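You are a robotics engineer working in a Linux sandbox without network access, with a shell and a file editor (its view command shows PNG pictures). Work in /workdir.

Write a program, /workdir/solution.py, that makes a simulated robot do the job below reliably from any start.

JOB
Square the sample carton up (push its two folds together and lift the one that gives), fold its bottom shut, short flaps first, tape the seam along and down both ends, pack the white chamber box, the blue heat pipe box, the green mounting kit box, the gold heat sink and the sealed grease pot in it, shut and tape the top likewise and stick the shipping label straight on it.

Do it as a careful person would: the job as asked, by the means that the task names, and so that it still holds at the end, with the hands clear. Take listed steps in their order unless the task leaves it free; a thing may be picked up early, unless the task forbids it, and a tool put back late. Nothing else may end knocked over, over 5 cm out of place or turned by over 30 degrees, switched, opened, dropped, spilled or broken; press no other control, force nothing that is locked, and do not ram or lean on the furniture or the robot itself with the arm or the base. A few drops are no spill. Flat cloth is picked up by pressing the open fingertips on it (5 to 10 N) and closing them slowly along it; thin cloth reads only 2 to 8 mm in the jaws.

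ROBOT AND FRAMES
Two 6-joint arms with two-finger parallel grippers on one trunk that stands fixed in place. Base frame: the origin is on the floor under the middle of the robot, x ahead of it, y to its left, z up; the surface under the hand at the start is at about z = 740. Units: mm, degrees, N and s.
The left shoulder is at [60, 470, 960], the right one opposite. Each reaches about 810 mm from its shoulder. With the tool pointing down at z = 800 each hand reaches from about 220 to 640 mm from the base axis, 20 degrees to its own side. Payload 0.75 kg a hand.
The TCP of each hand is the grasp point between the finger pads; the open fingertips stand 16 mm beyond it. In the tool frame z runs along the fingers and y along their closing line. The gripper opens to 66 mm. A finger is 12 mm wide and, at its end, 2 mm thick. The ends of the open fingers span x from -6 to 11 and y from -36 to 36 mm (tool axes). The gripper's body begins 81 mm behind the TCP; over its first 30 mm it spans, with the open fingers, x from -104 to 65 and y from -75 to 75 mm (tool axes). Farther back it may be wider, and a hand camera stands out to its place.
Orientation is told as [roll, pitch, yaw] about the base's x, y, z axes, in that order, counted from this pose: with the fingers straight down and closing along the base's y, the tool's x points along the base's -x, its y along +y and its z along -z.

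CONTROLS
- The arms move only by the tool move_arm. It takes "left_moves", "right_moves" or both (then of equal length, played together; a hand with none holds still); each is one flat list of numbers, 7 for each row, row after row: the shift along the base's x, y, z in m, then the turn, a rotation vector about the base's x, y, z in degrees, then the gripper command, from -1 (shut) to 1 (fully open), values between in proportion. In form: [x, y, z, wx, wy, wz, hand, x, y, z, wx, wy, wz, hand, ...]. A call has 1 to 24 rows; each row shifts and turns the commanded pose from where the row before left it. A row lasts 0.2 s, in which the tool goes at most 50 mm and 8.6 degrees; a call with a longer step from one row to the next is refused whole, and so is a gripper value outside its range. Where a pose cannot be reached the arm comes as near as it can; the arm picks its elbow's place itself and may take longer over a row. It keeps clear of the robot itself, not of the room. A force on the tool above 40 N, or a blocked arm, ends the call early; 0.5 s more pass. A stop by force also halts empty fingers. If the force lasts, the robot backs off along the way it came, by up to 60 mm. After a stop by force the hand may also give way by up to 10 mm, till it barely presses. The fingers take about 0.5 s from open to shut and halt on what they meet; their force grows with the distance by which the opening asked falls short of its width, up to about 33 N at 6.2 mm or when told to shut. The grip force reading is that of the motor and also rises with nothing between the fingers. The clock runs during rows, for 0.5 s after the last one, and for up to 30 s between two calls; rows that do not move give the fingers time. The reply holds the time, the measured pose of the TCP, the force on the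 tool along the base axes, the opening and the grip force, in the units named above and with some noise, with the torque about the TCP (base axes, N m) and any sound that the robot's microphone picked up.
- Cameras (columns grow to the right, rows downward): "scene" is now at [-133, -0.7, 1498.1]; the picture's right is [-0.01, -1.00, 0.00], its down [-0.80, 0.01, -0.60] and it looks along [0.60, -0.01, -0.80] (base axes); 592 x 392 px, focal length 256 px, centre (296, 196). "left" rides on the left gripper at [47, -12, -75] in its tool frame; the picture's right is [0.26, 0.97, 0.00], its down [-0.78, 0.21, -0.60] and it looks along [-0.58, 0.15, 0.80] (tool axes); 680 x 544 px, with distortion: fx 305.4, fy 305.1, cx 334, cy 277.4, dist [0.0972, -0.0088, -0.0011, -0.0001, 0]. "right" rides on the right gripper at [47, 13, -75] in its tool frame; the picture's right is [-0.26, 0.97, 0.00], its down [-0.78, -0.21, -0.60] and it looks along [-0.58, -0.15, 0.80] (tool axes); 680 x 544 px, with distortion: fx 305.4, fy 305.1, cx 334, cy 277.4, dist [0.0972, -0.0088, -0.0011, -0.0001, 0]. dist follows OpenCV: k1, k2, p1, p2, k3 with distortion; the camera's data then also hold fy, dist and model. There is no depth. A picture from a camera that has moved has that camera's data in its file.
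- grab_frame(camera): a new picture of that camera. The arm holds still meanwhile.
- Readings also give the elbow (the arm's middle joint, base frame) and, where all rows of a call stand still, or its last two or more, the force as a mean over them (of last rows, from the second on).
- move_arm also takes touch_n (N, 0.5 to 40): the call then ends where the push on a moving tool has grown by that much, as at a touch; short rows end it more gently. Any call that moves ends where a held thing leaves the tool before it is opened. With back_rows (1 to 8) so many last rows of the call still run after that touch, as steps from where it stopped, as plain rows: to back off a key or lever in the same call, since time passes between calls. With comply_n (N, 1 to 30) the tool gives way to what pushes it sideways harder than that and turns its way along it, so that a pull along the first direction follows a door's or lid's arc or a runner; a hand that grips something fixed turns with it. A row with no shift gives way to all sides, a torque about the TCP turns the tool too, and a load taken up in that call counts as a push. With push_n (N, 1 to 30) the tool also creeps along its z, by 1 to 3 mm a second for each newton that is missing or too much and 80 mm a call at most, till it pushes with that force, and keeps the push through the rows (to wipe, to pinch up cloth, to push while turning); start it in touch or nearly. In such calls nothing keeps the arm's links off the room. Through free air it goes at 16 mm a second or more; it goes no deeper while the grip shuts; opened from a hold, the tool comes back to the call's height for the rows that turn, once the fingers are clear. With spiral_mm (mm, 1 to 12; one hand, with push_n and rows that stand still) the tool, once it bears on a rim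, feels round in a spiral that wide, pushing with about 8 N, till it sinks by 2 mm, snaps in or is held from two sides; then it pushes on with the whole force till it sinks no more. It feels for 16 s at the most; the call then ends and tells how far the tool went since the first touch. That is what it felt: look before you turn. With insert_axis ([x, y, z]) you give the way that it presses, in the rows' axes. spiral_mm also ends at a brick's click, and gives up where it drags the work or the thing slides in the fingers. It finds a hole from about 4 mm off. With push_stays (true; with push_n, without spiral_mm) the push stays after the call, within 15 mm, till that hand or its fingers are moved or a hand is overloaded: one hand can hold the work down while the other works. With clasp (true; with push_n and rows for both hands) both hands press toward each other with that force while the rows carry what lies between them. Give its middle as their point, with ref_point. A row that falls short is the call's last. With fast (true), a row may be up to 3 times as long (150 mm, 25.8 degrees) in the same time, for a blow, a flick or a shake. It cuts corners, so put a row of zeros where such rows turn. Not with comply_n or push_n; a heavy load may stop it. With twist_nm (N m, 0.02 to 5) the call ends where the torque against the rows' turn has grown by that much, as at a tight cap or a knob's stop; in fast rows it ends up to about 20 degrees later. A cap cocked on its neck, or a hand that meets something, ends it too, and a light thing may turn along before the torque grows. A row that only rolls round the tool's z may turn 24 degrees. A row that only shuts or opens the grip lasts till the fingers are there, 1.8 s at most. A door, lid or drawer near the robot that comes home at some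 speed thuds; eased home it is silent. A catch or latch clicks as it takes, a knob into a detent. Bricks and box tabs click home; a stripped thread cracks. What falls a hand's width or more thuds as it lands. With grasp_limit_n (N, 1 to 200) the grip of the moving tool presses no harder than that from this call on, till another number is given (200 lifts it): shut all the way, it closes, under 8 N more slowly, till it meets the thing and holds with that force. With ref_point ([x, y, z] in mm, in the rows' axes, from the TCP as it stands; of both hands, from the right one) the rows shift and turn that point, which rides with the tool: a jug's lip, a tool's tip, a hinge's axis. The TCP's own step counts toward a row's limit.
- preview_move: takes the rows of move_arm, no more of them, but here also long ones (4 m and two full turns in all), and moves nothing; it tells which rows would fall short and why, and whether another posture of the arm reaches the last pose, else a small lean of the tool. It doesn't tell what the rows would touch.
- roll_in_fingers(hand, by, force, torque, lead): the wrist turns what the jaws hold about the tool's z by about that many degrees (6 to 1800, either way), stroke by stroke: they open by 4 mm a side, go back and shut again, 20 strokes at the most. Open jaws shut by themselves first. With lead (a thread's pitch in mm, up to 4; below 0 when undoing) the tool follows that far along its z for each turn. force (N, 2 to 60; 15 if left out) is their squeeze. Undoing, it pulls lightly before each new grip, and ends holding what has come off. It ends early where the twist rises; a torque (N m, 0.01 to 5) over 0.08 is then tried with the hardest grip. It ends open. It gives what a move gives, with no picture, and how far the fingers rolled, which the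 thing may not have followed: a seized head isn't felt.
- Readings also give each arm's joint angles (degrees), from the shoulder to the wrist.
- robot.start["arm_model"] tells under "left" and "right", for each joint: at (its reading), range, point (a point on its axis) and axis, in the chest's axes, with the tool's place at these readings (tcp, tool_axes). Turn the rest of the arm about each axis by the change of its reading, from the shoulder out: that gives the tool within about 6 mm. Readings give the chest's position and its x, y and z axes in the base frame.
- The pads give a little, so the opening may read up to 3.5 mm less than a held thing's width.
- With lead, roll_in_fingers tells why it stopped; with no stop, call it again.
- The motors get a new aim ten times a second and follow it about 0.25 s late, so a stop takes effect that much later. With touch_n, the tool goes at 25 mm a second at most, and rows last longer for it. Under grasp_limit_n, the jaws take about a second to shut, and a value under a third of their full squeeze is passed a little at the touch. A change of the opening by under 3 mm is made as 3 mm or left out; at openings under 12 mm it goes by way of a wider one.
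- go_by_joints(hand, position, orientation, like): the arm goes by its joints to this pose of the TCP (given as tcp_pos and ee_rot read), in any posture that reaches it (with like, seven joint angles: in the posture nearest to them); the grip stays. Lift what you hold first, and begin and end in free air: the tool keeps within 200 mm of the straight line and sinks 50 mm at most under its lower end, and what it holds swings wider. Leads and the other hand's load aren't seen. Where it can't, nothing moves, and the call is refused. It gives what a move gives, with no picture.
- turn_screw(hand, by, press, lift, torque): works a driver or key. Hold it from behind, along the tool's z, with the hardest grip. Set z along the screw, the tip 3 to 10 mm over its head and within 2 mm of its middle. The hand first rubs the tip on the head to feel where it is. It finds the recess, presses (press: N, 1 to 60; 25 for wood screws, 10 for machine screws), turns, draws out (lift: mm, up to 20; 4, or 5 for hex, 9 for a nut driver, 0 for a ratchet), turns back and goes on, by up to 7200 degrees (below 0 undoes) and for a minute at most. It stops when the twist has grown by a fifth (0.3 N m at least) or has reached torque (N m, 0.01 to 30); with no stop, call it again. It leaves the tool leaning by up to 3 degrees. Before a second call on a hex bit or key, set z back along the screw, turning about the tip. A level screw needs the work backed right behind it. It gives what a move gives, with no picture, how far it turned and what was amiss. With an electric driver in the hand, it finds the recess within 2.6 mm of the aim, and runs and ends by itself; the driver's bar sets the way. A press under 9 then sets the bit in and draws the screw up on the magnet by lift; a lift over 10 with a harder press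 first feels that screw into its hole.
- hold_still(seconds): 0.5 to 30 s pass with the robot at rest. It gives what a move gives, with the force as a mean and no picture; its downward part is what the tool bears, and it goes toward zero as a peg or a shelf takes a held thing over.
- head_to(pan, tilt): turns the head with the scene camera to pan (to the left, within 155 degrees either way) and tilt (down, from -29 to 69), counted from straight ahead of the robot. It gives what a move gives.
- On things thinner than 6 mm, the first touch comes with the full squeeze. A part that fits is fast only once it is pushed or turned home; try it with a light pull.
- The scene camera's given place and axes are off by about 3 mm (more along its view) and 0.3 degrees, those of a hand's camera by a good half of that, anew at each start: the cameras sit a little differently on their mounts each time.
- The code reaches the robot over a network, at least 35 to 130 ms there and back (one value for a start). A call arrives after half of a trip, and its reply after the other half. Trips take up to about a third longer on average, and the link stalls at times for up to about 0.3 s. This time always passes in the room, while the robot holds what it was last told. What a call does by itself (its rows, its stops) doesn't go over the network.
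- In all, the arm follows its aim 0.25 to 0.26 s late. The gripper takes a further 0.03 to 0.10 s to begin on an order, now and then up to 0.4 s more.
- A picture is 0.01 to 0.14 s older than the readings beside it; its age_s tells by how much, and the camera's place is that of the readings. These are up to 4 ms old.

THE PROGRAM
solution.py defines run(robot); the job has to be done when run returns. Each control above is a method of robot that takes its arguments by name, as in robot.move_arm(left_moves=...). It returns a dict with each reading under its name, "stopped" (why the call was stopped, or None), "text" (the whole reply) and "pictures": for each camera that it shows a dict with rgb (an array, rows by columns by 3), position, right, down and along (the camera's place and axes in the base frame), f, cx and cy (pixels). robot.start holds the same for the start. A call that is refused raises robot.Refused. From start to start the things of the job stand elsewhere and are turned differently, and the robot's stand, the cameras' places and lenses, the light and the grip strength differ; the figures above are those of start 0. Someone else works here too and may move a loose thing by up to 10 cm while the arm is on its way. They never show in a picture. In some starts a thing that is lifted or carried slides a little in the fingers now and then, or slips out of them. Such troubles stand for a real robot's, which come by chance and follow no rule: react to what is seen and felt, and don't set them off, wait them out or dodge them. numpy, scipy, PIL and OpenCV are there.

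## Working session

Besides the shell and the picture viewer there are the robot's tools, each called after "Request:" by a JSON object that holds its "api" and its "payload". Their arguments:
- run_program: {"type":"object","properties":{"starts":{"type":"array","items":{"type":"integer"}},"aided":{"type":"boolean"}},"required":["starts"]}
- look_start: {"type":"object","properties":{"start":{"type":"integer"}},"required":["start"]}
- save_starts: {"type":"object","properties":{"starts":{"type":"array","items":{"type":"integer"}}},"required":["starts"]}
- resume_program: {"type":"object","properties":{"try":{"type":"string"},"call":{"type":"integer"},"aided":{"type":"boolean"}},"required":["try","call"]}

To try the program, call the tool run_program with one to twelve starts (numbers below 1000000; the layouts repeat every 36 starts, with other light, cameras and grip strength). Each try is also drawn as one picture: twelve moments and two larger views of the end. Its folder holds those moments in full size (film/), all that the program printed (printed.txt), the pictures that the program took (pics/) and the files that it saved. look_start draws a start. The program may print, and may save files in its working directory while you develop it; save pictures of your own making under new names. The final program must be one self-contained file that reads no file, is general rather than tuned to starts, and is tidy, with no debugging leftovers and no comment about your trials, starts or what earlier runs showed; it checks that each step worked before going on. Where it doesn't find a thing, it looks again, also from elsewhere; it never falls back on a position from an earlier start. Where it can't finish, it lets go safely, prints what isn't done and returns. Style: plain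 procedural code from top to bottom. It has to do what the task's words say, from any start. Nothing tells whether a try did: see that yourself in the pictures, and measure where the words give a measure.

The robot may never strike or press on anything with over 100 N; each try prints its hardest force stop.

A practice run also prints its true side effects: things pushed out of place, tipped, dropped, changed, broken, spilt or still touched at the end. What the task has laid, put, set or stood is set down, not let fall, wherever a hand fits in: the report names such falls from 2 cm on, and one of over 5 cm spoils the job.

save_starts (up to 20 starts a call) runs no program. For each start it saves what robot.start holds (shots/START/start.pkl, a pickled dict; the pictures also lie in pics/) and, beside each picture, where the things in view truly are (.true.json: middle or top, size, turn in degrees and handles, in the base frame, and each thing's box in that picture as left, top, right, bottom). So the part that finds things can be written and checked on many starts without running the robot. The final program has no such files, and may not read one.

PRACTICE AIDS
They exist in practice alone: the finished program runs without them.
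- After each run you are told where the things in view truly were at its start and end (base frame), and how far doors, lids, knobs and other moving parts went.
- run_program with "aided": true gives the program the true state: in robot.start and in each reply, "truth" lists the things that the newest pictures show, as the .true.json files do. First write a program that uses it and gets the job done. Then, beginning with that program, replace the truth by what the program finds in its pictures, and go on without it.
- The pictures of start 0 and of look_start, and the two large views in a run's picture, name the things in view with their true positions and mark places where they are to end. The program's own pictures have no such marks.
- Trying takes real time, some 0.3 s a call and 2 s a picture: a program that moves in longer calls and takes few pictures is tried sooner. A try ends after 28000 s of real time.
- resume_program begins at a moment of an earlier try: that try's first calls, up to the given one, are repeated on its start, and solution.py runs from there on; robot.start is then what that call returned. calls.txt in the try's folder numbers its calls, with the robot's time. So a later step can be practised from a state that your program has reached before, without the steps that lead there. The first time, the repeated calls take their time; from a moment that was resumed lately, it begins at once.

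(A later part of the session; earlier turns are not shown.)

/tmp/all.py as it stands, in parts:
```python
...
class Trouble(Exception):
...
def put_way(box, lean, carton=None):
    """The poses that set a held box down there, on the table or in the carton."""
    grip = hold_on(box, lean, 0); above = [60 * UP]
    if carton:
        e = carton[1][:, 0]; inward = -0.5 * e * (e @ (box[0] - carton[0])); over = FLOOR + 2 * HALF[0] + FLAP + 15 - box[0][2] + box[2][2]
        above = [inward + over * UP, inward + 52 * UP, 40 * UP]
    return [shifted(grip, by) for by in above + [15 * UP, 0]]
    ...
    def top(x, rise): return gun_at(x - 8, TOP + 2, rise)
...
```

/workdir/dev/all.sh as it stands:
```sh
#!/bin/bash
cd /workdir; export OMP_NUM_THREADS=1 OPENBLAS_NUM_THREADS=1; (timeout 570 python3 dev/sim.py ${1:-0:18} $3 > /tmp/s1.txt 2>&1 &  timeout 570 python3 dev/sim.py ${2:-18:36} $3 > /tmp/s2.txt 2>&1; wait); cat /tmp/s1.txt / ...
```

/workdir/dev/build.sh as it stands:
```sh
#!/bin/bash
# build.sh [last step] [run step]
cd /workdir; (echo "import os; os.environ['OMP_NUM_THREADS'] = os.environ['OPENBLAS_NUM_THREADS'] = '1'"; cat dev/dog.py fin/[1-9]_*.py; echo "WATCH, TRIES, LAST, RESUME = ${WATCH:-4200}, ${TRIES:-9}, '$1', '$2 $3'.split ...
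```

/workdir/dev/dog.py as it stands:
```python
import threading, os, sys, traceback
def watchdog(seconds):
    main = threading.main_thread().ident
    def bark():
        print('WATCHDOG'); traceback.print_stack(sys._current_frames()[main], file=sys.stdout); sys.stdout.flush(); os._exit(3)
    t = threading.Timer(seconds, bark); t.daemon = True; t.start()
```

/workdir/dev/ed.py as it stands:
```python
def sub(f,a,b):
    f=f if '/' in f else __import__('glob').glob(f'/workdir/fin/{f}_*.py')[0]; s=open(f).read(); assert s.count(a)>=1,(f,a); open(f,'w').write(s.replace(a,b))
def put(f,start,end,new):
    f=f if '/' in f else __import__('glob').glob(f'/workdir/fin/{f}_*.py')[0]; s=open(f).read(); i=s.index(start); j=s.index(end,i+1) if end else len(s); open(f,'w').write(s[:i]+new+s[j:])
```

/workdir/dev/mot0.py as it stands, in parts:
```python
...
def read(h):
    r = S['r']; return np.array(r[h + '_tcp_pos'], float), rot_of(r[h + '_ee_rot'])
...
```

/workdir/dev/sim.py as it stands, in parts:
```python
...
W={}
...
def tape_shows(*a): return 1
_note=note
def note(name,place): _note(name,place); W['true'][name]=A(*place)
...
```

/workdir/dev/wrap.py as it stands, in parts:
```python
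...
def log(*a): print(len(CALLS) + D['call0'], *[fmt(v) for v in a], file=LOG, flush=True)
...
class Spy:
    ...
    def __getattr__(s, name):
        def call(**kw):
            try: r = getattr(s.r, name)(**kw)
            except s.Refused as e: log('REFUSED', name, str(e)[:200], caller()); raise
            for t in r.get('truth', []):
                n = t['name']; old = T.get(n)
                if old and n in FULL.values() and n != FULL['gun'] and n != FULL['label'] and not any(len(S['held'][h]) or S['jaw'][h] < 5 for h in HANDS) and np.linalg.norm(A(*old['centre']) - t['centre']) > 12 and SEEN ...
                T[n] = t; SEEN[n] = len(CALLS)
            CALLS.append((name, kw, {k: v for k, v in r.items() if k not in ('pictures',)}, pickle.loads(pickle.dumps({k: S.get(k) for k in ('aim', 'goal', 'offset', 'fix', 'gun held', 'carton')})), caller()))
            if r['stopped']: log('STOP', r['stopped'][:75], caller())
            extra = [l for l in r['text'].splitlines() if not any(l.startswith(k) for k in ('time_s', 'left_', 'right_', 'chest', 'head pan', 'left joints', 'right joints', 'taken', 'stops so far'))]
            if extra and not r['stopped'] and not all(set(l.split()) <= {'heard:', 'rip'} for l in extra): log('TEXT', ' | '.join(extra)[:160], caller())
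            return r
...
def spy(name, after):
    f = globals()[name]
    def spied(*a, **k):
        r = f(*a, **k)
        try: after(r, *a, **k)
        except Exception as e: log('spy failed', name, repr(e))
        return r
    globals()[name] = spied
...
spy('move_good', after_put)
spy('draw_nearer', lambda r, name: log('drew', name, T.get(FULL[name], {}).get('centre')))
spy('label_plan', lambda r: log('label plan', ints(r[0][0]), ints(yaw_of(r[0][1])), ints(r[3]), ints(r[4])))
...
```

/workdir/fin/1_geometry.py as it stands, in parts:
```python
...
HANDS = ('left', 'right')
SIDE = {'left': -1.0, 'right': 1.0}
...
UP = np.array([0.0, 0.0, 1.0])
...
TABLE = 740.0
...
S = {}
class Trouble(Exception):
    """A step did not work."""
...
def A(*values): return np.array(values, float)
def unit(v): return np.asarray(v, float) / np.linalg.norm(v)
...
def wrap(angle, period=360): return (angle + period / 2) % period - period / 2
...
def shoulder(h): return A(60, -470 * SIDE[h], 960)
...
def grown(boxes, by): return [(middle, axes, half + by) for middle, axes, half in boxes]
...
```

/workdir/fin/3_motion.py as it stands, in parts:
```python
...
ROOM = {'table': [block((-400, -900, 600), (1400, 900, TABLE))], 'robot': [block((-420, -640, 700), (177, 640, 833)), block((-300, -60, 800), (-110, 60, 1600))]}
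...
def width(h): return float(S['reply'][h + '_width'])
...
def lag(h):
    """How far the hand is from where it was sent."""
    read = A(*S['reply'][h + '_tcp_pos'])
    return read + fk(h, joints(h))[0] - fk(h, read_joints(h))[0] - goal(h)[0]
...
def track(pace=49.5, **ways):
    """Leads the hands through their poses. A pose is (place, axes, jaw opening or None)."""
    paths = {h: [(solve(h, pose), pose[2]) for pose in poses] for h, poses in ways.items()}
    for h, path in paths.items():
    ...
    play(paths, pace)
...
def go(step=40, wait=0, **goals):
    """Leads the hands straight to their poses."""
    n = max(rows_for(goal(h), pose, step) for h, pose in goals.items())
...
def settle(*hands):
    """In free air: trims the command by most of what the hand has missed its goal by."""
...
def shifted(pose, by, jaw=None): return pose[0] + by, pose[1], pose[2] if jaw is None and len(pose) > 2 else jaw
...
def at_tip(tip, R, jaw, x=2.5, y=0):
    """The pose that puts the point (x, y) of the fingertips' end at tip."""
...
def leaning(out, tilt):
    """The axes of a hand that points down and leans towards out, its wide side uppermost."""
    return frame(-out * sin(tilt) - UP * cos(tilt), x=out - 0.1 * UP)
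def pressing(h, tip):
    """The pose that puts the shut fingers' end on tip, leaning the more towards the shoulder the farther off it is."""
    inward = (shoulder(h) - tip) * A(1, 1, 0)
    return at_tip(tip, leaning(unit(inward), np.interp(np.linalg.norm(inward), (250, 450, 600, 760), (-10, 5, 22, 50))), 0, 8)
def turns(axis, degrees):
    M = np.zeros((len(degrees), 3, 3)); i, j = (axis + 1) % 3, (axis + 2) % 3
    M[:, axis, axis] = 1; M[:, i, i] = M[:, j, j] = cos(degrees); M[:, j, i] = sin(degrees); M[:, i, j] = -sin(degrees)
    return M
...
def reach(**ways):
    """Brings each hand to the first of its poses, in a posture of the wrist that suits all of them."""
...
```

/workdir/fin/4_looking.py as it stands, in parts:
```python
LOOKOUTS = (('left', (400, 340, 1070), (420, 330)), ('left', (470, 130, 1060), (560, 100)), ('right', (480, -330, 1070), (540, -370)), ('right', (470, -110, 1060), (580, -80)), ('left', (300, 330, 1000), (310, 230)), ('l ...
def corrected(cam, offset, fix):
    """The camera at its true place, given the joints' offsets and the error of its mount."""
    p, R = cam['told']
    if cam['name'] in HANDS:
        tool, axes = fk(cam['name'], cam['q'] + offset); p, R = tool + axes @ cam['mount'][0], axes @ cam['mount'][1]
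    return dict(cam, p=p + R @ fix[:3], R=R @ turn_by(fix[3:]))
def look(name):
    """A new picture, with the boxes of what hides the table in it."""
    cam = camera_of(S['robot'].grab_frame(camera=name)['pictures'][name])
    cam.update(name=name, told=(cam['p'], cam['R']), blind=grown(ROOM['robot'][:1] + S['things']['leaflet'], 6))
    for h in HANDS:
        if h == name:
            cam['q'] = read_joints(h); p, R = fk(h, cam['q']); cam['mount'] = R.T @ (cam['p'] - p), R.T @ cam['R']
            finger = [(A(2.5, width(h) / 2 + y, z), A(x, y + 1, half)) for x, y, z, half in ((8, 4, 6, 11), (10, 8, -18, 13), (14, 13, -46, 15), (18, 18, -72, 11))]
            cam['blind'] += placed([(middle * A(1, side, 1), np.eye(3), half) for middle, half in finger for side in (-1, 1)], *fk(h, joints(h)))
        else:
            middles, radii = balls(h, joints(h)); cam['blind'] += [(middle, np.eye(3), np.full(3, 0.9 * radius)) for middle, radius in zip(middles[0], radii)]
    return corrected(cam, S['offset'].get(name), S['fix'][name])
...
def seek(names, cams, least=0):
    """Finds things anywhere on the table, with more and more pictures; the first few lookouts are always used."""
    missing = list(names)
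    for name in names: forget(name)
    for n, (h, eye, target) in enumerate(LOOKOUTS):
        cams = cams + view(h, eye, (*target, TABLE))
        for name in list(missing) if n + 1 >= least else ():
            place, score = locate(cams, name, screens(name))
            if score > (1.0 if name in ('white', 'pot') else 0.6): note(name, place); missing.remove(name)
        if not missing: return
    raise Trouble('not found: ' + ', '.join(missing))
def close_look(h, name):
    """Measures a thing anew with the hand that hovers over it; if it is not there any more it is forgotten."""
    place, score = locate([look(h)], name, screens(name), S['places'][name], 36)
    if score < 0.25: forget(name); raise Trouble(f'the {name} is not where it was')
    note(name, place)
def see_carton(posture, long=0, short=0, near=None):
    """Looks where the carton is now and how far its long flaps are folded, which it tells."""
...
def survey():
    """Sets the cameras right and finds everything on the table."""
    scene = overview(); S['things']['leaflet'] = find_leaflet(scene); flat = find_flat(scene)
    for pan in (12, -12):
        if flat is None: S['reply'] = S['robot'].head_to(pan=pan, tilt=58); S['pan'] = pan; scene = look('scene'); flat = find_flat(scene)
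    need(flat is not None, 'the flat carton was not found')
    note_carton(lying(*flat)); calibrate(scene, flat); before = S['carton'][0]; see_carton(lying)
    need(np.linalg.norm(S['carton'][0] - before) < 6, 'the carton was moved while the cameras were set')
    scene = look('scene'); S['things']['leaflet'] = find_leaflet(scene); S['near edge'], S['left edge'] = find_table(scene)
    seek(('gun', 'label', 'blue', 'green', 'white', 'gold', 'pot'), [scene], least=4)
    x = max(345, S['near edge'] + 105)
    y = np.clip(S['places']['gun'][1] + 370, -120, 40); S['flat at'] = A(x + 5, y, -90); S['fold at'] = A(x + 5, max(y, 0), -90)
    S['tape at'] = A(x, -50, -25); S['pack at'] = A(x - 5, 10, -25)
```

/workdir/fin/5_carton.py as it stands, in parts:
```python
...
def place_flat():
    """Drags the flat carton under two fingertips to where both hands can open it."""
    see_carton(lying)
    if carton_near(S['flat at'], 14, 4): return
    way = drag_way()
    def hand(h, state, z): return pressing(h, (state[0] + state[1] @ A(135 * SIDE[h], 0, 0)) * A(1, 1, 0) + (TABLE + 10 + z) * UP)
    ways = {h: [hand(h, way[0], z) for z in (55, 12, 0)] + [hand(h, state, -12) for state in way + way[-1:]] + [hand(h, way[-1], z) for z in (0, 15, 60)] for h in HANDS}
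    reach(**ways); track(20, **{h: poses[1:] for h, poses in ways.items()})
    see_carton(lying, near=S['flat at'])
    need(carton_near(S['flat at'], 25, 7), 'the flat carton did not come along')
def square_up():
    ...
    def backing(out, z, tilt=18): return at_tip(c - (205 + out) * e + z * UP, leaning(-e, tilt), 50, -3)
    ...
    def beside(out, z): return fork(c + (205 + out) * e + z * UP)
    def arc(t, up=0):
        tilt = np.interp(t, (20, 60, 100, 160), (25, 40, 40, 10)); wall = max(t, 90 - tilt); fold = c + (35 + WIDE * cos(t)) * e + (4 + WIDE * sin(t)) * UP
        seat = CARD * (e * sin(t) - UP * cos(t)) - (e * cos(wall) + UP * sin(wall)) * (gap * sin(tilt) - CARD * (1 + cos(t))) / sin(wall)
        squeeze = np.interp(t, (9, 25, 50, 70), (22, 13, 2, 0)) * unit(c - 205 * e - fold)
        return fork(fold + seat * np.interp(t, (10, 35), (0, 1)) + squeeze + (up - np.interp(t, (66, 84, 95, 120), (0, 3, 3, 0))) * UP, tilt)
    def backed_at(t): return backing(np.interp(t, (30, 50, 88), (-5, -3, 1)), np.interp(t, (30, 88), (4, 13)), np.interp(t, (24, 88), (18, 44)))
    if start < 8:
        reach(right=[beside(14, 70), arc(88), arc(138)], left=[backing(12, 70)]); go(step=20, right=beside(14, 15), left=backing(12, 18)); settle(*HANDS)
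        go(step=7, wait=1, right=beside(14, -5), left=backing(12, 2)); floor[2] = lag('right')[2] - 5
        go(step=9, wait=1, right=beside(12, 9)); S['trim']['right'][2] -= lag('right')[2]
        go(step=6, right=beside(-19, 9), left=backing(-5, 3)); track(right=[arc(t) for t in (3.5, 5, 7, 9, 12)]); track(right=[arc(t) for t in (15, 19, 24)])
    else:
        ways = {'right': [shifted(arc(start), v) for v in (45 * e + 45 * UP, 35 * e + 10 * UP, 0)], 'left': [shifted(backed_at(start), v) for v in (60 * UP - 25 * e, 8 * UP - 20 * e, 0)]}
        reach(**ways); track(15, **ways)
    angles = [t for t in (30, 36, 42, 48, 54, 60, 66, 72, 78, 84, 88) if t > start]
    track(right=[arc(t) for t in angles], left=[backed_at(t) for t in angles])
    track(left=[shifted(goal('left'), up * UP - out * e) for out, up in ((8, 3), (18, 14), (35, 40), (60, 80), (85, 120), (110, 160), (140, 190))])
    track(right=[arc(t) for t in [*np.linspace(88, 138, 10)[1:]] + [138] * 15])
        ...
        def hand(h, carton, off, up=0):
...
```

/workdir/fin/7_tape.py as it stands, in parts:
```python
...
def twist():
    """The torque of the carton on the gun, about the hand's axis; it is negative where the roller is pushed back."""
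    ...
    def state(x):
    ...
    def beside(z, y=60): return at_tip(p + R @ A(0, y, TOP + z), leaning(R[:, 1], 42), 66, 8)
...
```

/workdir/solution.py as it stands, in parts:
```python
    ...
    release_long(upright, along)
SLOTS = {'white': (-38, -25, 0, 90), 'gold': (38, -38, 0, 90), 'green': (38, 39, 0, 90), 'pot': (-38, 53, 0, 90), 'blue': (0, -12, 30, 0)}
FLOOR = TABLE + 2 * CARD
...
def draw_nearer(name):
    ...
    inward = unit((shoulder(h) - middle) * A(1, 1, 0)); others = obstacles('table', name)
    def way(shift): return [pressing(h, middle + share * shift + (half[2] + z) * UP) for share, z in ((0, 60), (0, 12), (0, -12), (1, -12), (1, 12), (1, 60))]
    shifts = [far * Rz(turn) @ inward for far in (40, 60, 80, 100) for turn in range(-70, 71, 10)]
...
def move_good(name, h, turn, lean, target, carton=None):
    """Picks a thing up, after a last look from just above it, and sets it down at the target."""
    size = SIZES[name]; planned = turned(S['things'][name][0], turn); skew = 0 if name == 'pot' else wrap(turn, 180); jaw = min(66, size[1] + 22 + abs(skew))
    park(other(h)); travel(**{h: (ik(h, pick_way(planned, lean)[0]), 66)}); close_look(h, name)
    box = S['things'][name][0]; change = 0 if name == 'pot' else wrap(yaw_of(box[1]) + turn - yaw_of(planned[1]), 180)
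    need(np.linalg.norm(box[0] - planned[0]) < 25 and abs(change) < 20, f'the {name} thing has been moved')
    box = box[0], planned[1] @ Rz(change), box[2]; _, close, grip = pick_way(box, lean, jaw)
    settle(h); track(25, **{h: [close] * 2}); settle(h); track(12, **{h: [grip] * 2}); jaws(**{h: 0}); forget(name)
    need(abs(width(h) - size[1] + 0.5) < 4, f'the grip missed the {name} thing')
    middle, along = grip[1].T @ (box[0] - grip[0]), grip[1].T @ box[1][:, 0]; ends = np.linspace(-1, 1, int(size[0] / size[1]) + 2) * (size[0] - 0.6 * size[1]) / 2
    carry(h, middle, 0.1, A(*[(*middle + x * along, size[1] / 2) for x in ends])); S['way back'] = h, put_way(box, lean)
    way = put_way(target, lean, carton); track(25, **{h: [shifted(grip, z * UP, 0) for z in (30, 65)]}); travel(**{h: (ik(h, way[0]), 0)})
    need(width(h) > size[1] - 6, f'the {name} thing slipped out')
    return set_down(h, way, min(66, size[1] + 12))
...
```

```bash
cd /workdir; python3 - <<'E'
exec(open('dev/ed.py').read())
put('3','def pressing(','def turns(','''def pressing(h, tip, bearing=False):
    """The pose that puts the shut fingers' end on tip; bearing, it lies as much deeper as the arm gives under about 8 N."""
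    inward = (shoulder(h) - tip) * A(1, 1, 0); far = np.linalg.norm(inward); depth = bearing * (3 + (far / 200) ** 2)
    return at_tip(tip - depth * UP, leaning(unit(inward), np.interp(far, (250, 450, 600, 760), (-10, 5, 22, 50))), 0, 8)
def touch(**poses):
    """Lowers the hands till they touch what lies about at their poses. Tells for each how much higher that is."""
    depth = dict.fromkeys(poses, 0); free = list(poses)
    for _ in range(5):
        for h in free: depth[h] += 4
        go(step=7, wait=1, **{h: shifted(poses[h], -depth[h] * UP) for h in free}); free = [h for h in free if lag(h)[2] < 3]
        if not free: return {h: lag(h)[2] - depth[h] for h in poses}
    raise Trouble('the fingers met nothing')
''')
put('5',"    def hand(h, state, z): return pressing","    see_carton(lying, near=S['flat at'])",'''    def hand(h, state, z, bearing=False): return pressing(h, (state[0] + state[1] @ A(135 * SIDE[h], 0, 0)) * A(1, 1, 0) + (TABLE + 12 + z) * UP, bearing)
    reach(**{h: [hand(h, way[0], 55)] + [hand(h, state, 0, True) for state in way] for h in HANDS})
    go(step=20, wait=1, **{h: hand(h, way[0], 14) for h in HANDS}); settle(*HANDS); top = touch(**{h: hand(h, way[0], 0) for h in HANDS})
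    track(20, **{h: [hand(h, state, top[h], True) for state in way + way[-1:]] + [hand(h, way[-1], z) for z in (5, 20, 60)] for h in HANDS})
''')
sub('5',"go(step=20, right=beside(14, 15), left=backing(12, 18)); settle(*HANDS)","go(step=20, wait=1, right=beside(14, 30), left=backing(12, 18)); settle(*HANDS)")
sub('5',"""        go(step=7, wait=1, right=beside(14, -5), left=backing(12, 2)); floor[2] = lag('right')[2] - 5
        go(step=9, wait=1, right=beside(12, 9));""","""        floor[2] = 14 + touch(right=beside(14, 14))['right']
        go(step=7, wait=1, right=beside(12, 9), left=backing(12, 2));""")
sub('6',"def way(shift): return [pressing(h, middle + share * shift + (half[2] + z) * UP) for share, z in ((0, 60), (0, 12), (0, -12), (1, -12), (1, 12), (1, 60))]",
 "def way(shift): return [pressing(h, middle + share * shift + (half[2] + z) * UP, z == 0) for share, z in ((0, 60), (0, 12), (0, 0), (1, 0), (1, 12), (1, 60))]")
sub('4',"blind=grown(ROOM['robot'][:1] + S['things']['leaflet'], 6))","blind=grown(ROOM['robot'][:1], 6))\n    cam['blind'] += [(cam['p'] + (middle - cam['p']) / 3, R, (half + 4) / 3) for middle, R, half in S['things']['leaflet']]")
put('4','LOOKOUTS =','def corrected',"LOOKOUTS = (('left', (290, 350, 1060), (270, 340)), ('left', (450, 380, 1060), (490, 380)), ('left', (470, 130, 1060), (560, 100)), ('right', (470, -110, 1060), (580, -80)), ('right', (450, -370, 1060), (500, -400)), ('left', (320, 190, 1040), (290, 160)), ('left', (260, 450, 1000), (250, 460)), ('right', (350, -200, 1040), (350, -180)))\n")
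sub('4',"(1.0 if name in ('white', 'pot') else 0.6)","{'white': 0.85, 'pot': 0.85, 'gun': 0.45}.get(name, 0.6)")
sub('4',"least=4)","least=5)")
sub('4',"if score < 0.25:","if score < (0.18 if name == 'gun' else 0.3):")
sub('6',"SLOTS = {'white': (-38, -25, 0, 90), 'gold': (38, -38, 0, 90), 'green': (38, 39, 0, 90), 'pot': (-38, 53, 0, 90),","SLOTS = {'white': (-38, -26, 0, 90), 'gold': (38, -40, 0, 90), 'green': (38, 40, 0, 90), 'pot': (-38, 55, 0, 90),")
sub('6',"""    way = put_way(target, lean, carton); track(25,""","""    amiss = target[1][:, 0] * (box[1][:, 0] @ lag(h)); way = [shifted(pose, amiss) for pose in put_way(target, lean, carton)]
    track(25,""")
s=open('dev/sim.py').read()
s=s.replace("_note=note","def touch(**poses): go(step=7,wait=1,**poses); return dict.fromkeys(poses,0)\ndef twist(): W['tw']=W.get('tw',0)+1; return 1 if W['tw']%4==0 else -0.4\n_note=note")
open('dev/sim.py','w').write(s)
E
python3 dev/sim.py 0,3,13,22 2>&1 | cut -c1-330
```

```text
0 t758 n318 p57 cpu9 whL0[460,395] blL0[360,270] whL-5 goL-15 grDRAW[ 532. -106.] grR-15 poL-25 blL-20 lab(t-60 p22/10)  
3 t704 n296 p54 cpu5 whL0[360,495] whL5 goL-25 grL0 poL-5 blL-10 lab(t20 p13/38)  
13 t727 n307 p55 cpu8 poL0[335,470] grL-5[410,395] whL-5 goL-15 grL-5 poL-5 blL0 lab(t10 p47/38) {'move_good:l-robot': -14} 
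22 t763 n323 p56 cpu8 goL5[335,445] grL0[335,545] whL0[435,370] whL-5 goL-15 grL-5 poL-5 blL-25 lab(t-20 p24/20) {'roll:r-leaflet': 1} 
{'survey': 76, 'clear_table': 59, 'place_flat': 13, 'square_up': 30, 'stand_up': 19, 'fold_short': 19, 'steer': 17, 'fold_long': 18, 'tape_bottom': 111, 'turn_over': 27, 'fold_out': 18, 'pack': 118, 'shut_top': 42, 'tape_top': 112, 'stick_label': 84}
```

```bash
cd /workdir; python3 - <<'E'
exec(open('dev/ed.py').read())
sub('3',"depth = bearing * (3 + (far / 200) ** 2)","depth = bearing * (1.5 + (far / 220) ** 2)")
sub('3',"under about 8 N","under a light press")
put('3','def touch(','def turns(','''def touch(**poses):
    """Lowers the hands from just above their poses till they meet something. Tells for each how far above its pose that is."""
    height = dict.fromkeys(poses, 8); free = list(poses)
    go(step=7, wait=1, **{h: shifted(poses[h], height[h] * UP) for h in free}); loose = {h: min(lag(h)[2], 2) for h in poses}
    for _ in range(8):
        for h in free: height[h] -= 3
        go(wait=1, **{h: shifted(poses[h], height[h] * UP) for h in free}); free = [h for h in free if lag(h)[2] < loose[h] + 2]
        if not free: return {h: height[h] + lag(h)[2] for h in poses}
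    raise Trouble('the fingers met nothing')
''')
sub('5',"go(step=20, wait=1, right=beside(14, 30), left=backing(12, 18))","go(step=20, wait=1, right=beside(14, 22), left=backing(12, 18))")
sub('5',"floor[2] = 14 + touch(right=beside(14, 14))['right']","floor[2] = 2 + touch(right=beside(14, 2))['right']")
sub('5',"hand(h, way[0], 14) for h in HANDS}); settle","hand(h, way[0], 20) for h in HANDS}); settle")
s=open('dev/wrap.py').read()
s=s.replace("spy('draw_nearer'","spy('touch', lambda r, **k: log('touch', [round(float(v), 1) for v in r.values()]))\nspy('lay_tape', lambda r: log('laid', r, S['snaps'], width('right')))\nspy('draw_nearer'")
s=s.replace("not all(set(l.split()) <= {'heard:', 'rip'} for l in extra)","not all(set(l.replace(',', '').split()) <= {'heard:', 'rip'} for l in extra)")
open('dev/wrap.py','w').write(s)
E
cat > dev/sum.sh <<'E'
#!/bin/bash
# sum.sh RUN [pattern] : short summary per start
cd /workdir/runs; for d in $(ls -d $1_start* | sort -t t -k3 -n); do echo "#$d $(grep -E ' == ' $d/log.txt | tail -1 | cut -d' ' -f1,3,4)"; grep -E "${2:-TROUBLE|LETGO|CRASH|REFUSED|JUMPED|DONE|GAVE|spy failed|Error}" $d/log.txt | sed 's/ (the readings are fro.*@/ @/; s/the force on the tool passed its limit at/force/; s/stopped in //' | cut -c1-${W:-150} | head -${N:-7}; done
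E
chmod +x dev/sum.sh; python3 dev/sim.py 0,9 4 2>&1 | cut -c1-230; TRIES=2 WATCH=5000 dev/build.sh
```

```text
0 t153 n79 p24 cpu3 whL0[460,395] blL0[360,270]  
9 t211 n103 p26 cpu9 goL0[335,370] whL0[460,370] grL30[290,50] grL0[285,270]  
{'survey': 73, 'clear_table': 91, 'place_flat': 17, 'square_up': 29}
```

Request:
{"api": "run_program", "payload": {"starts": [0,1,2,3,4,5,6,8,9,13,15,22], "aided": true}}

```text
start 0: the program ran to its end; ended at 568 s after 266 calls; force stops 6, the hardest at 48 N; side effects: sample carton is still touched; sample carton back is still touched; picture: runs/030_start0/film.png
truly, at the start (base frame, mm): sample carton middle [404.0, -34.0, 742.0], turned -72.0 degrees; white chamber box middle [250.0, 243.0, 754.0], turned -126.0 degrees; sample carton inside top [362.0, -47.0, 828.0], turned -72.0 degrees; blue heat pipe box middle [433.0, 216.0, 753.0], turned -177.0 degrees; green mounting kit box middle [607.0, -48.0, 755.0], turned -88.0 degrees; gold heat sink middle [363.0, 372.0, 755.0], turned -146.0 degrees; sealed grease pot middle [579.0, 124.0, 757.0], turned -157.0 degrees; shipping label middle [605.0, -424.0, 815.0], turned -77.0 degrees; sample carton front bottom flap middle [315.0, -62.0, 742.0], turned to 0.0 degrees (shut 90.0, open 0.0); sample carton back bottom flap middle [367.0, -224.0, 752.0], turned to 0.0 degrees (shut 90.0, open 0.0); sample carton left bottom flap middle [308.0, -28.0, 749.0], turned to 0.0 degrees (shut 90.0, open 0.0); sample carton back wall middle [456.0, -195.0, 752.0], turned to 178.0 degrees (shut 90.0, open 0.0); sample carton left wall middle [394.0, 0.0, 749.0], turned to 2.0 degrees (shut 90.0, open 0.0); sample carton front top flap middle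 [494.0, -5.0, 742.0], turned to 0.0 degrees (shut 90.0, open 0.0); sample carton left top flap middle [479.0, 27.0, 749.0], turned to 0.0 degrees (shut 90.0, open 0.0); sample carton back top flap middle [546.0, -167.0, 752.0], turned to 0.0 degrees (shut 90.0, open 0.0)
truly, at the end (base frame, mm): sample carton middle [313.0, -50.0, 794.0], turned 156.0 degrees; white chamber box middle [412.0, 299.0, 754.0], turned 29.0 degrees; sample carton inside top [348.0, 28.0, 749.0], turned 156.0 degrees; blue heat pipe box middle [335.0, 445.0, 753.0], turned 1.0 degrees; green mounting kit box middle [607.0, -48.0, 755.0], turned -88.0 degrees; gold heat sink middle [363.0, 372.0, 755.0], turned -146.0 degrees; sealed grease pot middle [579.0, 124.0, 757.0], turned -157.0 degrees; shipping label middle [605.0, -424.0, 815.0], turned -77.0 degrees; sample carton back wall middle [380.0, 110.0, 793.0], turned to 91.6 degrees (shut 90.0, open 0.0); sample carton front bottom flap middle [330.0, -11.0, 743.0], turned to 90.1 degrees (shut 90.0, open 0.0); sample carton back bottom flap middle [362.0, 70.0, 742.0], turned to 90.1 degrees (shut 90.0, open 0.0); sample carton front top flap middle [312.0, -50.0, 888.0], turned to -0.8 degrees (shut 90.0, open 0.0); sample carton back top flap middle [380.0, 110.0, 887.0], turned to 0.3 degrees (shut 90.0, open 0.0); sample carton left bottom flap middle [417.0, -4.0, 747.0], turned to 89.9 degrees (shut 90.0, open 0.0); sample carton left wall middle [457.0, -20.0, 794.0], turned to 88.4 degrees (shut 90.0, open 0.0); sample carton right wall middle [235.0, 80.0, 793.0], turned to 88.4 degrees (shut 90.0, open 0.0)
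truly, parts that move: sample carton front bottom flap turns from 90 (shut) to 0 (open) degrees: 0 at the start, 0 to 90.3 on the way, 90.1 at the end; sample carton back bottom flap turns from 90 (shut) to 0 (open) degrees: 0 at the start, 0 to 90.3 on the way, 90.1 at the end; sample carton left bottom flap turns from 90 (shut) to 0 (open) degrees: 0 at the start, 0 to 148.9 on the way, 89.9 at the end; sample carton back wall turns from 90 (shut) to 0 (open) degrees: 178 at the start, 45 to 178 on the way, 91.6 at the end; sample carton left wall turns from 90 (shut) to 0 (open) degrees: 2 at the start, 2 to 91.3 on the way, 88.4 at the end; sample carton front top flap turns from 90 (shut) to 0 (open) degrees: 0 at the start, -3.1 to 4.6 on the way, -0.8 at the end; sample carton left top flap turns from 90 (shut) to 0 (open) degrees: 0 at the start, -0.1 to 0 on the way, -0.1 at the end; sample carton back top flap turns from 90 (shut) to 0 (open) degrees: 0 at the start, -1.2 to 0.5 on the way, 0.3 at the end

start 1: the program ran to its end; ended at 120 s after 74 calls; force stops 0; side effects: none; picture: runs/030_start1/film.png
truly, at the start (base frame, mm): sample carton middle [287.0, 6.0, 742.0], turned -90.0 degrees; white chamber box middle [241.0, 279.0, 754.0], turned -63.0 degrees; sample carton inside top [243.0, 6.0, 828.0], turned -90.0 degrees; blue heat pipe box middle [404.0, 230.0, 753.0], turned -85.0 degrees; green mounting kit box middle [534.0, -57.0, 755.0], turned -15.0 degrees; gold heat sink middle [331.0, 183.0, 755.0], turned -87.0 degrees; sealed grease pot middle [481.0, 207.0, 757.0], turned -32.0 degrees; shipping label middle [689.0, -315.0, 815.0], turned -78.0 degrees; sample carton back top flap middle [381.0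, -164.0, 752.0], turned to 0.0 degrees (shut 90.0, open 0.0); sample carton front top flap middle [381.0, 6.0, 742.0], turned to 0.0 degrees (shut 90.0, open 0.0); sample carton back wall middle [287.0, -163.0, 752.0], turned to 178.0 degrees (shut 90.0, open 0.0); sample carton left top flap middle [377.0, 41.0, 749.0], turned to 0.0 degrees (shut 90.0, open 0.0); sample carton left wall middle [287.0, 42.0, 749.0], turned to 2.0 degrees (shut 90.0, open 0.0); sample carton back bottom flap middle [193.0, -163.0, 752.0], turned to 0.0 degrees (shut 90.0, open 0.0); sample carton left bottom flap middle [197.0, 42.0, 749.0], turned to 0.0 degrees (shut 90.0, open 0.0); red tape gun middle [369.0, -431.0, 769.0], turned 10.0 degrees
truly, at the end (base frame, mm): sample carton middle [287.0, 6.0, 742.0], turned -90.0 degrees; white chamber box middle [309.0, 323.0, 754.0], turned -63.0 degrees; sample carton inside top [243.0, 6.0, 828.0], turned -90.0 degrees; blue heat pipe box middle [404.0, 230.0, 753.0], turned -85.0 degrees; green mounting kit box middle [534.0, -57.0, 755.0], turned -15.0 degrees; gold heat sink middle [331.0, 183.0, 755.0], turned -87.0 degrees; sealed grease pot middle [481.0, 207.0, 757.0], turned -32.0 degrees; shipping label middle [689.0, -315.0, 815.0], turned -78.0 degrees; red tape gun middle [369.0, -431.0, 769.0], turned 10.0 degrees; sample carton right top flap middle [377.0, -199.0, 745.0], turned to -0.0 degrees (shut 90.0, open 0.0); sample carton back wall middle [287.0, -163.0, 752.0], turned to 178.0 degrees (shut 90.0, open 0.0); sample carton back top flap middle [381.0, -164.0, 752.0], turned to 0.0 degrees (shut 90.0, open 0.0); sample carton back bottom flap middle [193.0, -163.0, 752.0], turned to 0.0 degrees (shut 90.0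, open 0.0)
truly, parts that move: sample carton back top flap turns from 90 (shut) to 0 (open) degrees: 0 at the start, 0 to 0 on the way, 0 at the end; sample carton front top flap turns from 90 (shut) to 0 (open) degrees: 0 at the start, 0 to 0 on the way, 0 at the end; sample carton back wall turns from 90 (shut) to 0 (open) degrees: 178 at the start, 178 to 178 on the way, 178 at the end; sample carton left top flap turns from 90 (shut) to 0 (open) degrees: 0 at the start, 0 to 0 on the way, 0 at the end; sample carton left wall turns from 90 (shut) to 0 (open) degrees: 2 at the start, 2 to 2 on the way, 2 at the end; sample carton back bottom flap turns from 90 (shut) to 0 (open) degrees: 0 at the start, 0 to 0 on the way, 0 at the end; sample carton left bottom flap turns from 90 (shut) to 0 (open) degrees: 0 at the start, 0 to 0 on the way, 0 at the end; sample carton front bottom flap turns from 90 (shut) to 0 (open) degrees: 0 at the start, 0 to 0 on the way, 0 at the end

start 2: the program ran to its end; ended at 305 s after 170 calls; force stops 2, the hardest at 52 N; side effects: none; picture: runs/030_start2/film.png
truly, at the start (base frame, mm): sample carton middle [318.0, -130.0, 742.0], turned -57.0 degrees; white chamber box middle [319.0, 114.0, 754.0], turned 140.0 degrees; sample carton inside top [281.0, -154.0, 828.0], turned -57.0 degrees; blue heat pipe box middle [414.0, 178.0, 753.0], turned -87.0 degrees; green mounting kit box middle [494.0, 111.0, 755.0], turned -108.0 degrees; gold heat sink middle [540.0, 198.0, 755.0], turned 7.0 degrees; sealed grease pot middle [543.0, -77.0, 757.0], turned -175.0 degrees; shipping label middle [592.0, -489.0, 815.0], turned -91.0 degrees; sample carton back wall middle [412.0, -271.0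, 752.0], turned to 178.0 degrees (shut 90.0, open 0.0); sample carton back bottom flap middle [333.0, -323.0, 752.0], turned to 0.0 degrees (shut 90.0, open 0.0); sample carton left top flap middle [374.0, -51.0, 749.0], turned to 0.0 degrees (shut 90.0, open 0.0); sample carton back top flap middle [490.0, -220.0, 752.0], turned to 0.0 degrees (shut 90.0, open 0.0); sample carton left wall middle [299.0, -100.0, 749.0], turned to 2.0 degrees (shut 90.0, open 0.0); sample carton front top flap middle [397.0, -78.0, 742.0], turned to 0.0 degrees (shut 90.0, open 0.0); red tape gun middle [369.0, -531.0, 769.0], turned 10.0 degrees; sample carton left bottom flap middle [224.0, -150.0, 749.0], turned to 0.0 degrees (shut 90.0, open 0.0)
truly, at the end (base frame, mm): sample carton middle [369.0, 215.0, 742.0], turned -89.0 degrees; white chamber box middle [288.0, 389.0, 754.0], turned -72.0 degrees; sample carton inside top [325.0, 214.0, 828.0], turned -89.0 degrees; blue heat pipe box middle [436.0, 355.0, 753.0], turned 1.0 degrees; green mounting kit box middle [462.0, 397.0, 755.0], turned 0.0 degrees; gold heat sink middle [364.0, 396.0, 755.0], turned -179.0 degrees; sealed grease pot middle [572.0, -156.0, 757.0], turned 160.0 degrees; shipping label middle [592.0, -489.0, 815.0], turned -91.0 degrees; sample carton left wall middle [369.0, 258.0, 780.0], turned to 24.2 degrees (shut 90.0, open 0.0); sample carton left bottom flap middle [279.0, 257.0, 780.0], turned to 1.2 degrees (shut 90.0, open 0.0); red tape gun middle [369.0, -531.0, 769.0], turned 10.0 degrees; sample carton left top flap middle [459.0, 259.0, 780.0], turned to 0.2 degrees (shut 90.0, open 0.0); sample carton front bottom flap middle [275.0, 214.0, 742.0], turned to 0.0 degrees (shut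 90.0, open 0.0); sample carton front top flap middle [463.0, 216.0, 742.0], turned to 0.7 degrees (shut 90.0, open 0.0); sample carton back wall middle [371.0, 60.0, 815.0], turned to 155.8 degrees (shut 90.0, open 0.0); sample carton back bottom flap middle [277.0, 59.0, 815.0], turned to 0.0 degrees (shut 90.0, open 0.0)
truly, parts that move: sample carton back wall turns from 90 (shut) to 0 (open) degrees: 178 at the start, 91.8 to 178 on the way, 155.8 at the end; sample carton back bottom flap turns from 90 (shut) to 0 (open) degrees: 0 at the start, 0 to 0 on the way, 0 at the end; sample carton left top flap turns from 90 (shut) to 0 (open) degrees: 0 at the start, 0 to 0.2 on the way, 0.2 at the end; sample carton back top flap turns from 90 (shut) to 0 (open) degrees: 0 at the start, 0 to 0 on the way, 0 at the end; sample carton left wall turns from 90 (shut) to 0 (open) degrees: 2 at the start, 2 to 88.2 on the way, 24.2 at the end; sample carton front top flap turns from 90 (shut) to 0 (open) degrees: 0 at the start, 0 to 0.7 on the way, 0.7 at the end; sample carton left bottom flap turns from 90 (shut) to 0 (open) degrees: 0 at the start, 0 to 1.4 on the way, 1.2 at the end; sample carton front bottom flap turns from 90 (shut) to 0 (open) degrees: 0 at the start, 0 to 0.1 on the way, 0 at the end

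start 3: the program ran to its end; ended at 759 s after 352 calls; force stops 0; side effects: none; picture: runs/030_start3/film.png
truly, at the start (base frame, mm): sample carton middle [392.0, 21.0, 742.0], turned -77.0 degrees; white chamber box middle [340.0, 269.0, 754.0], turned -87.0 degrees; sample carton inside top [348.0, 11.0, 828.0], turned -77.0 degrees; blue heat pipe box middle [562.0, 331.0, 753.0], turned 173.0 degrees; green mounting kit box middle [344.0, 384.0, 755.0], turned 21.0 degrees; gold heat sink middle [592.0, 235.0, 755.0], turned 132.0 degrees; sealed grease pot middle [492.0, 418.0, 757.0], turned 88.0 degrees; shipping label middle [738.0, -257.0, 815.0], turned -119.0 degrees; sample carton left bottom flap middle [296.0, 35.0, 749.0], turned to 0.0 degrees (shut 90.0, open 0.0); sample carton front bottom flap middle [301.0, -1.0, 742.0], turned to 0.0 degrees (shut 90.0, open 0.0); sample carton back bottom flap middle [340.0, -166.0, 752.0], turned to 0.0 degrees (shut 90.0, open 0.0); sample carton left wall middle [384.0, 56.0, 749.0], turned to 2.0 degrees (shut 90.0, open 0.0); sample carton left top flap middle [471.0, 77.0, 749.0], turned to 0.0 degrees (shut 90.0, open 0.0); sample carton back wall middle [431.0, -144.0, 752.0], turned to 178.0 degrees (shut 90.0, open 0.0); sample carton front top flap middle [483.0, 43.0, 742.0], turned to 0.0 degrees (shut 90.0, open 0.0); sample carton back top flap middle [523.0, -122.0, 752.0], turned to 0.0 degrees (shut 90.0, open 0.0)
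truly, at the end (base frame, mm): sample carton middle [332.0, -77.0, 792.0], turned 161.0 degrees; shipping label middle [345.0, -34.0, 845.0], turned -110.0 degrees; red tape gun middle [484.0, -370.0, 769.0], turned 8.0 degrees; sample carton back top flap middle [373.0, 47.0, 843.0], turned to 90.1 degrees (shut 90.0, open 0.0); sample carton front top flap middle [346.0, -36.0, 843.0], turned to 90.2 degrees (shut 90.0, open 0.0); sample carton back wall middle [387.0, 88.0, 792.0], turned to 90.9 degrees (shut 90.0, open 0.0); sample carton right top flap middle [286.0, 32.0, 839.0], turned to 89.9 degrees (shut 90.0, open 0.0); sample carton left top flap middle [434.0, -21.0, 839.0], turned to 89.9 degrees (shut 90.0, open 0.0); sample carton right wall middle [245.0, 46.0, 792.0], turned to 89.1 degrees (shut 90.0, open 0.0)
truly, parts that move: sample carton left bottom flap turns from 90 (shut) to 0 (open) degrees: 0 at the start, 0 to 145.8 on the way, 89.8 at the end; sample carton front bottom flap turns from 90 (shut) to 0 (open) degrees: 0 at the start, -1.5 to 90.3 on the way, 90 at the end; sample carton back bottom flap turns from 90 (shut) to 0 (open) degrees: 0 at the start, -1.5 to 90.3 on the way, 90 at the end; sample carton left wall turns from 90 (shut) to 0 (open) degrees: 2 at the start, 2 to 135 on the way, 89.1 at the end; sample carton left top flap turns from 90 (shut) to 0 (open) degrees: 0 at the start, -0.2 to 111.7 on the way, 89.9 at the end; sample carton back wall turns from 90 (shut) to 0 (open) degrees: 178 at the start, 45 to 178 on the way, 90.9 at the end; sample carton front top flap turns from 90 (shut) to 0 (open) degrees: 0 at the start, -79.1 to 90.3 on the way, 90.2 at the end; sample carton back top flap turns from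 90 (shut) to 0 (open) degrees: 0 at the start, -79.2 to 90.3 on the way, 90.1 at the end

start 4: the program ran to its end; ended at 878 s after 390 calls; force stops 0; side effects: none; picture: runs/030_start4/film.png
truly, at the start (base frame, mm): sample carton middle [405.0, -27.0, 742.0], turned -67.0 degrees; white chamber box middle [278.0, 203.0, 754.0], turned -97.0 degrees; sample carton inside top [364.0, -45.0, 828.0], turned -67.0 degrees; blue heat pipe box middle [546.0, 368.0, 753.0], turned 73.0 degrees; green mounting kit box middle [628.0, 135.0, 755.0], turned 37.0 degrees; gold heat sink middle [486.0, 213.0, 755.0], turned 54.0 degrees; sealed grease pot middle [462.0, 424.0, 757.0], turned -77.0 degrees; shipping label middle [639.0, -388.0, 815.0], turned -83.0 degrees; sample carton front bottom flap middle [319.0, -64.0, 742.0], turned to 0.0 degrees (shut 90.0, open 0.0); sample carton back bottom flap middle [386.0, -220.0, 752.0], turned to 0.0 degrees (shut 90.0, open 0.0); sample carton left bottom flap middle [308.0, -30.0, 749.0], turned to 0.0 degrees (shut 90.0, open 0.0); sample carton back wall middle [472.0, -183.0, 752.0], turned to 178.0 degrees (shut 90.0, open 0.0); sample carton left wall middle [391.0, 5.0, 749.0], turned to 2.0 degrees (shut 90.0, open 0.0); sample carton left top flap middle [473.0, 41.0, 749.0], turned to 0.0 degrees (shut 90.0, open 0.0); sample carton front top flap middle [491.0, 10.0, 742.0], turned to 0.0 degrees (shut 90.0, open 0.0); sample carton back top flap middle [558.0, -145.0, 752.0], turned to 0.0 degrees (shut 90.0, open 0.0)
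truly, at the end (base frame, mm): sample carton middle [328.0, -79.0, 792.0], turned 161.0 degrees; shipping label middle [344.0, -40.0, 845.0], turned 71.0 degrees; red tape gun middle [425.0, -424.0, 769.0], turned 10.0 degrees; sample carton back top flap middle [367.0, 46.0, 843.0], turned to 90.1 degrees (shut 90.0, open 0.0); sample carton back wall middle [381.0, 87.0, 792.0], turned to 91.3 degrees (shut 90.0, open 0.0); sample carton front top flap middle [342.0, -38.0, 843.0], turned to 90.2 degrees (shut 90.0, open 0.0); sample carton right top flap middle [281.0, 31.0, 839.0], turned to 89.9 degrees (shut 90.0, open 0.0); sample carton left top flap middle [428.0, -23.0, 839.0], turned to 89.9 degrees (shut 90.0, open 0.0); sample carton right wall middle [240.0, 44.0, 792.0], turned to 88.7 degrees (shut 90.0, open 0.0); label feeder middle [665.0, -384.0, 777.0], turned -83.0 degrees
truly, parts that move: sample carton front bottom flap turns from 90 (shut) to 0 (open) degrees: 0 at the start, -1.5 to 90.3 on the way, 90 at the end; sample carton back bottom flap turns from 90 (shut) to 0 (open) degrees: 0 at the start, -1.5 to 90.3 on the way, 90 at the end; sample carton left bottom flap turns from 90 (shut) to 0 (open) degrees: 0 at the start, 0 to 145.1 on the way, 89.7 at the end; sample carton back wall turns from 90 (shut) to 0 (open) degrees: 178 at the start, 45 to 178 on the way, 91.3 at the end; sample carton left wall turns from 90 (shut) to 0 (open) degrees: 2 at the start, 2 to 135 on the way, 88.7 at the end; sample carton left top flap turns from 90 (shut) to 0 (open) degrees: 0 at the start, 0 to 112.2 on the way, 89.9 at the end; sample carton front top flap turns from 90 (shut) to 0 (open) degrees: 0 at the start, -80.1 to 90.3 on the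 way, 90.2 at the end; sample carton back top flap turns from 90 (shut) to 0 (open) degrees: 0 at the start, -80.5 to 90.3 on the way, 90.1 at the end

start 5: the program ran to its end; ended at 846 s after 392 calls; force stops 0; side effects: none; picture: runs/030_start5/film.png
truly, at the start (base frame, mm): sample carton middle [378.0, -3.0, 742.0], turned -97.0 degrees; white chamber box middle [585.0, 276.0, 754.0], turned 0.0 degrees; sample carton inside top [333.0, 2.0, 828.0], turned -97.0 degrees; blue heat pipe box middle [400.0, 239.0, 753.0], turned -105.0 degrees; green mounting kit box middle [621.0, 49.0, 755.0], turned 150.0 degrees; gold heat sink middle [302.0, 273.0, 755.0], turned -34.0 degrees; sealed grease pot middle [591.0, 162.0, 757.0], turned -23.0 degrees; shipping label middle [623.0, -363.0, 815.0], turned -89.0 degrees; sample carton back wall middle [358.0, -172.0, 752.0], turned to 178.0 degrees (shut 90.0, open 0.0); sample carton back bottom flap middle [264.0, -161.0, 752.0], turned to 0.0 degrees (shut 90.0, open 0.0); sample carton front bottom flap middle [284.0, 8.0, 742.0], turned to 0.0 degrees (shut 90.0, open 0.0); sample carton back top flap middle [451.0, -183.0, 752.0], turned to 0.0 degrees (shut 90.0, open 0.0); sample carton left wall middle [382.0, 32.0, 749.0], turned to 2.0 degrees (shut 90.0, open 0.0); sample carton left bottom flap middle [292.0, 42.0, 749.0], turned to 0.0 degrees (shut 90.0, open 0.0); sample carton front top flap middle [471.0, -14.0, 742.0], turned to 0.0 degrees (shut 90.0, open 0.0); sample carton left top flap middle [471.0, 21.0, 749.0], turned to 0.0 degrees (shut 90.0, open 0.0)
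truly, at the end (base frame, mm): sample carton middle [316.0, -66.0, 792.0], turned 159.0 degrees; blue heat pipe box middle [335.0, 8.0, 789.0], turned 159.0 degrees; shipping label middle [623.0, -363.0, 815.0], turned -89.0 degrees; red tape gun middle [443.0, -429.0, 769.0], turned 10.0 degrees; sample carton back top flap middle [359.0, 57.0, 843.0], turned to 90.3 degrees (shut 90.0, open 0.0); sample carton back wall middle [375.0, 97.0, 792.0], turned to 91.6 degrees (shut 90.0, open 0.0); sample carton right top flap middle [272.0, 45.0, 839.0], turned to 90.0 degrees (shut 90.0, open 0.0); sample carton front top flap middle [332.0, -26.0, 843.0], turned to 90.0 degrees (shut 90.0, open 0.0); sample carton right wall middle [232.0, 59.0, 792.0], turned to 88.4 degrees (shut 90.0, open 0.0); sample carton left top flap middle [418.0, -14.0, 839.0], turned to 90.0 degrees (shut 90.0, open 0.0); label feeder middle [649.0, -362.0, 777.0], turned -89.0 degrees
truly, parts that move: sample carton back wall turns from 90 (shut) to 0 (open) degrees: 178 at the start, 45 to 178 on the way, 91.6 at the end; sample carton back bottom flap turns from 90 (shut) to 0 (open) degrees: 0 at the start, 0 to 90.3 on the way, 90 at the end; sample carton front bottom flap turns from 90 (shut) to 0 (open) degrees: 0 at the start, 0 to 90.3 on the way, 90 at the end; sample carton back top flap turns from 90 (shut) to 0 (open) degrees: 0 at the start, -81.9 to 90.3 on the way, 90.3 at the end; sample carton left wall turns from 90 (shut) to 0 (open) degrees: 2 at the start, 2 to 135 on the way, 88.4 at the end; sample carton left bottom flap turns from 90 (shut) to 0 (open) degrees: 0 at the start, 0 to 145.6 on the way, 89.7 at the end; sample carton front top flap turns from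 90 (shut) to 0 (open) degrees: 0 at the start, -80.2 to 90.1 on the way, 90 at the end; sample carton left top flap turns from 90 (shut) to 0 (open) degrees: 0 at the start, -0.1 to 113.2 on the way, 90 at the end

start 6: the program ran to its end; ended at 471 s after 227 calls; force stops 0; side effects: none; picture: runs/030_start6/film.png
truly, at the start (base frame, mm): sample carton middle [352.0, 67.0, 742.0], turned -85.0 degrees; white chamber box middle [349.0, 436.0, 754.0], turned -101.0 degrees; sample carton inside top [307.0, 63.0, 828.0], turned -85.0 degrees; blue heat pipe box middle [506.0, 393.0, 753.0], turned -85.0 degrees; green mounting kit box middle [576.0, 222.0, 755.0], turned -55.0 degrees; gold heat sink middle [353.0, 296.0, 755.0], turned 146.0 degrees; sealed grease pot middle [584.0, 417.0, 757.0], turned -97.0 degrees; shipping label middle [711.0, -179.0, 815.0], turned -90.0 degrees; sample carton back bottom flap middle [272.0, -110.0, 752.0], turned to 0.0 degrees (shut 90.0, open 0.0); sample carton back wall middle [365.0, -103.0, 752.0], turned to 178.0 degrees (shut 90.0, open 0.0); sample carton front bottom flap middle [258.0, 59.0, 742.0], turned to 0.0 degrees (shut 90.0, open 0.0); sample carton left bottom flap middle [259.0, 95.0, 749.0], turned to 0.0 degrees (shut 90.0, open 0.0); sample carton left wall middle [349.0, 102.0, 749.0], turned to 2.0 degrees (shut 90.0, open 0.0); sample carton left top flap middle [438.0, 109.0, 749.0], turned to 0.0 degrees (shut 90.0, open 0.0); sample carton back top flap middle [459.0, -95.0, 752.0], turned to 0.0 degrees (shut 90.0, open 0.0); sample carton front top flap middle [445.0, 74.0, 742.0], turned to 0.0 degrees (shut 90.0, open 0.0)
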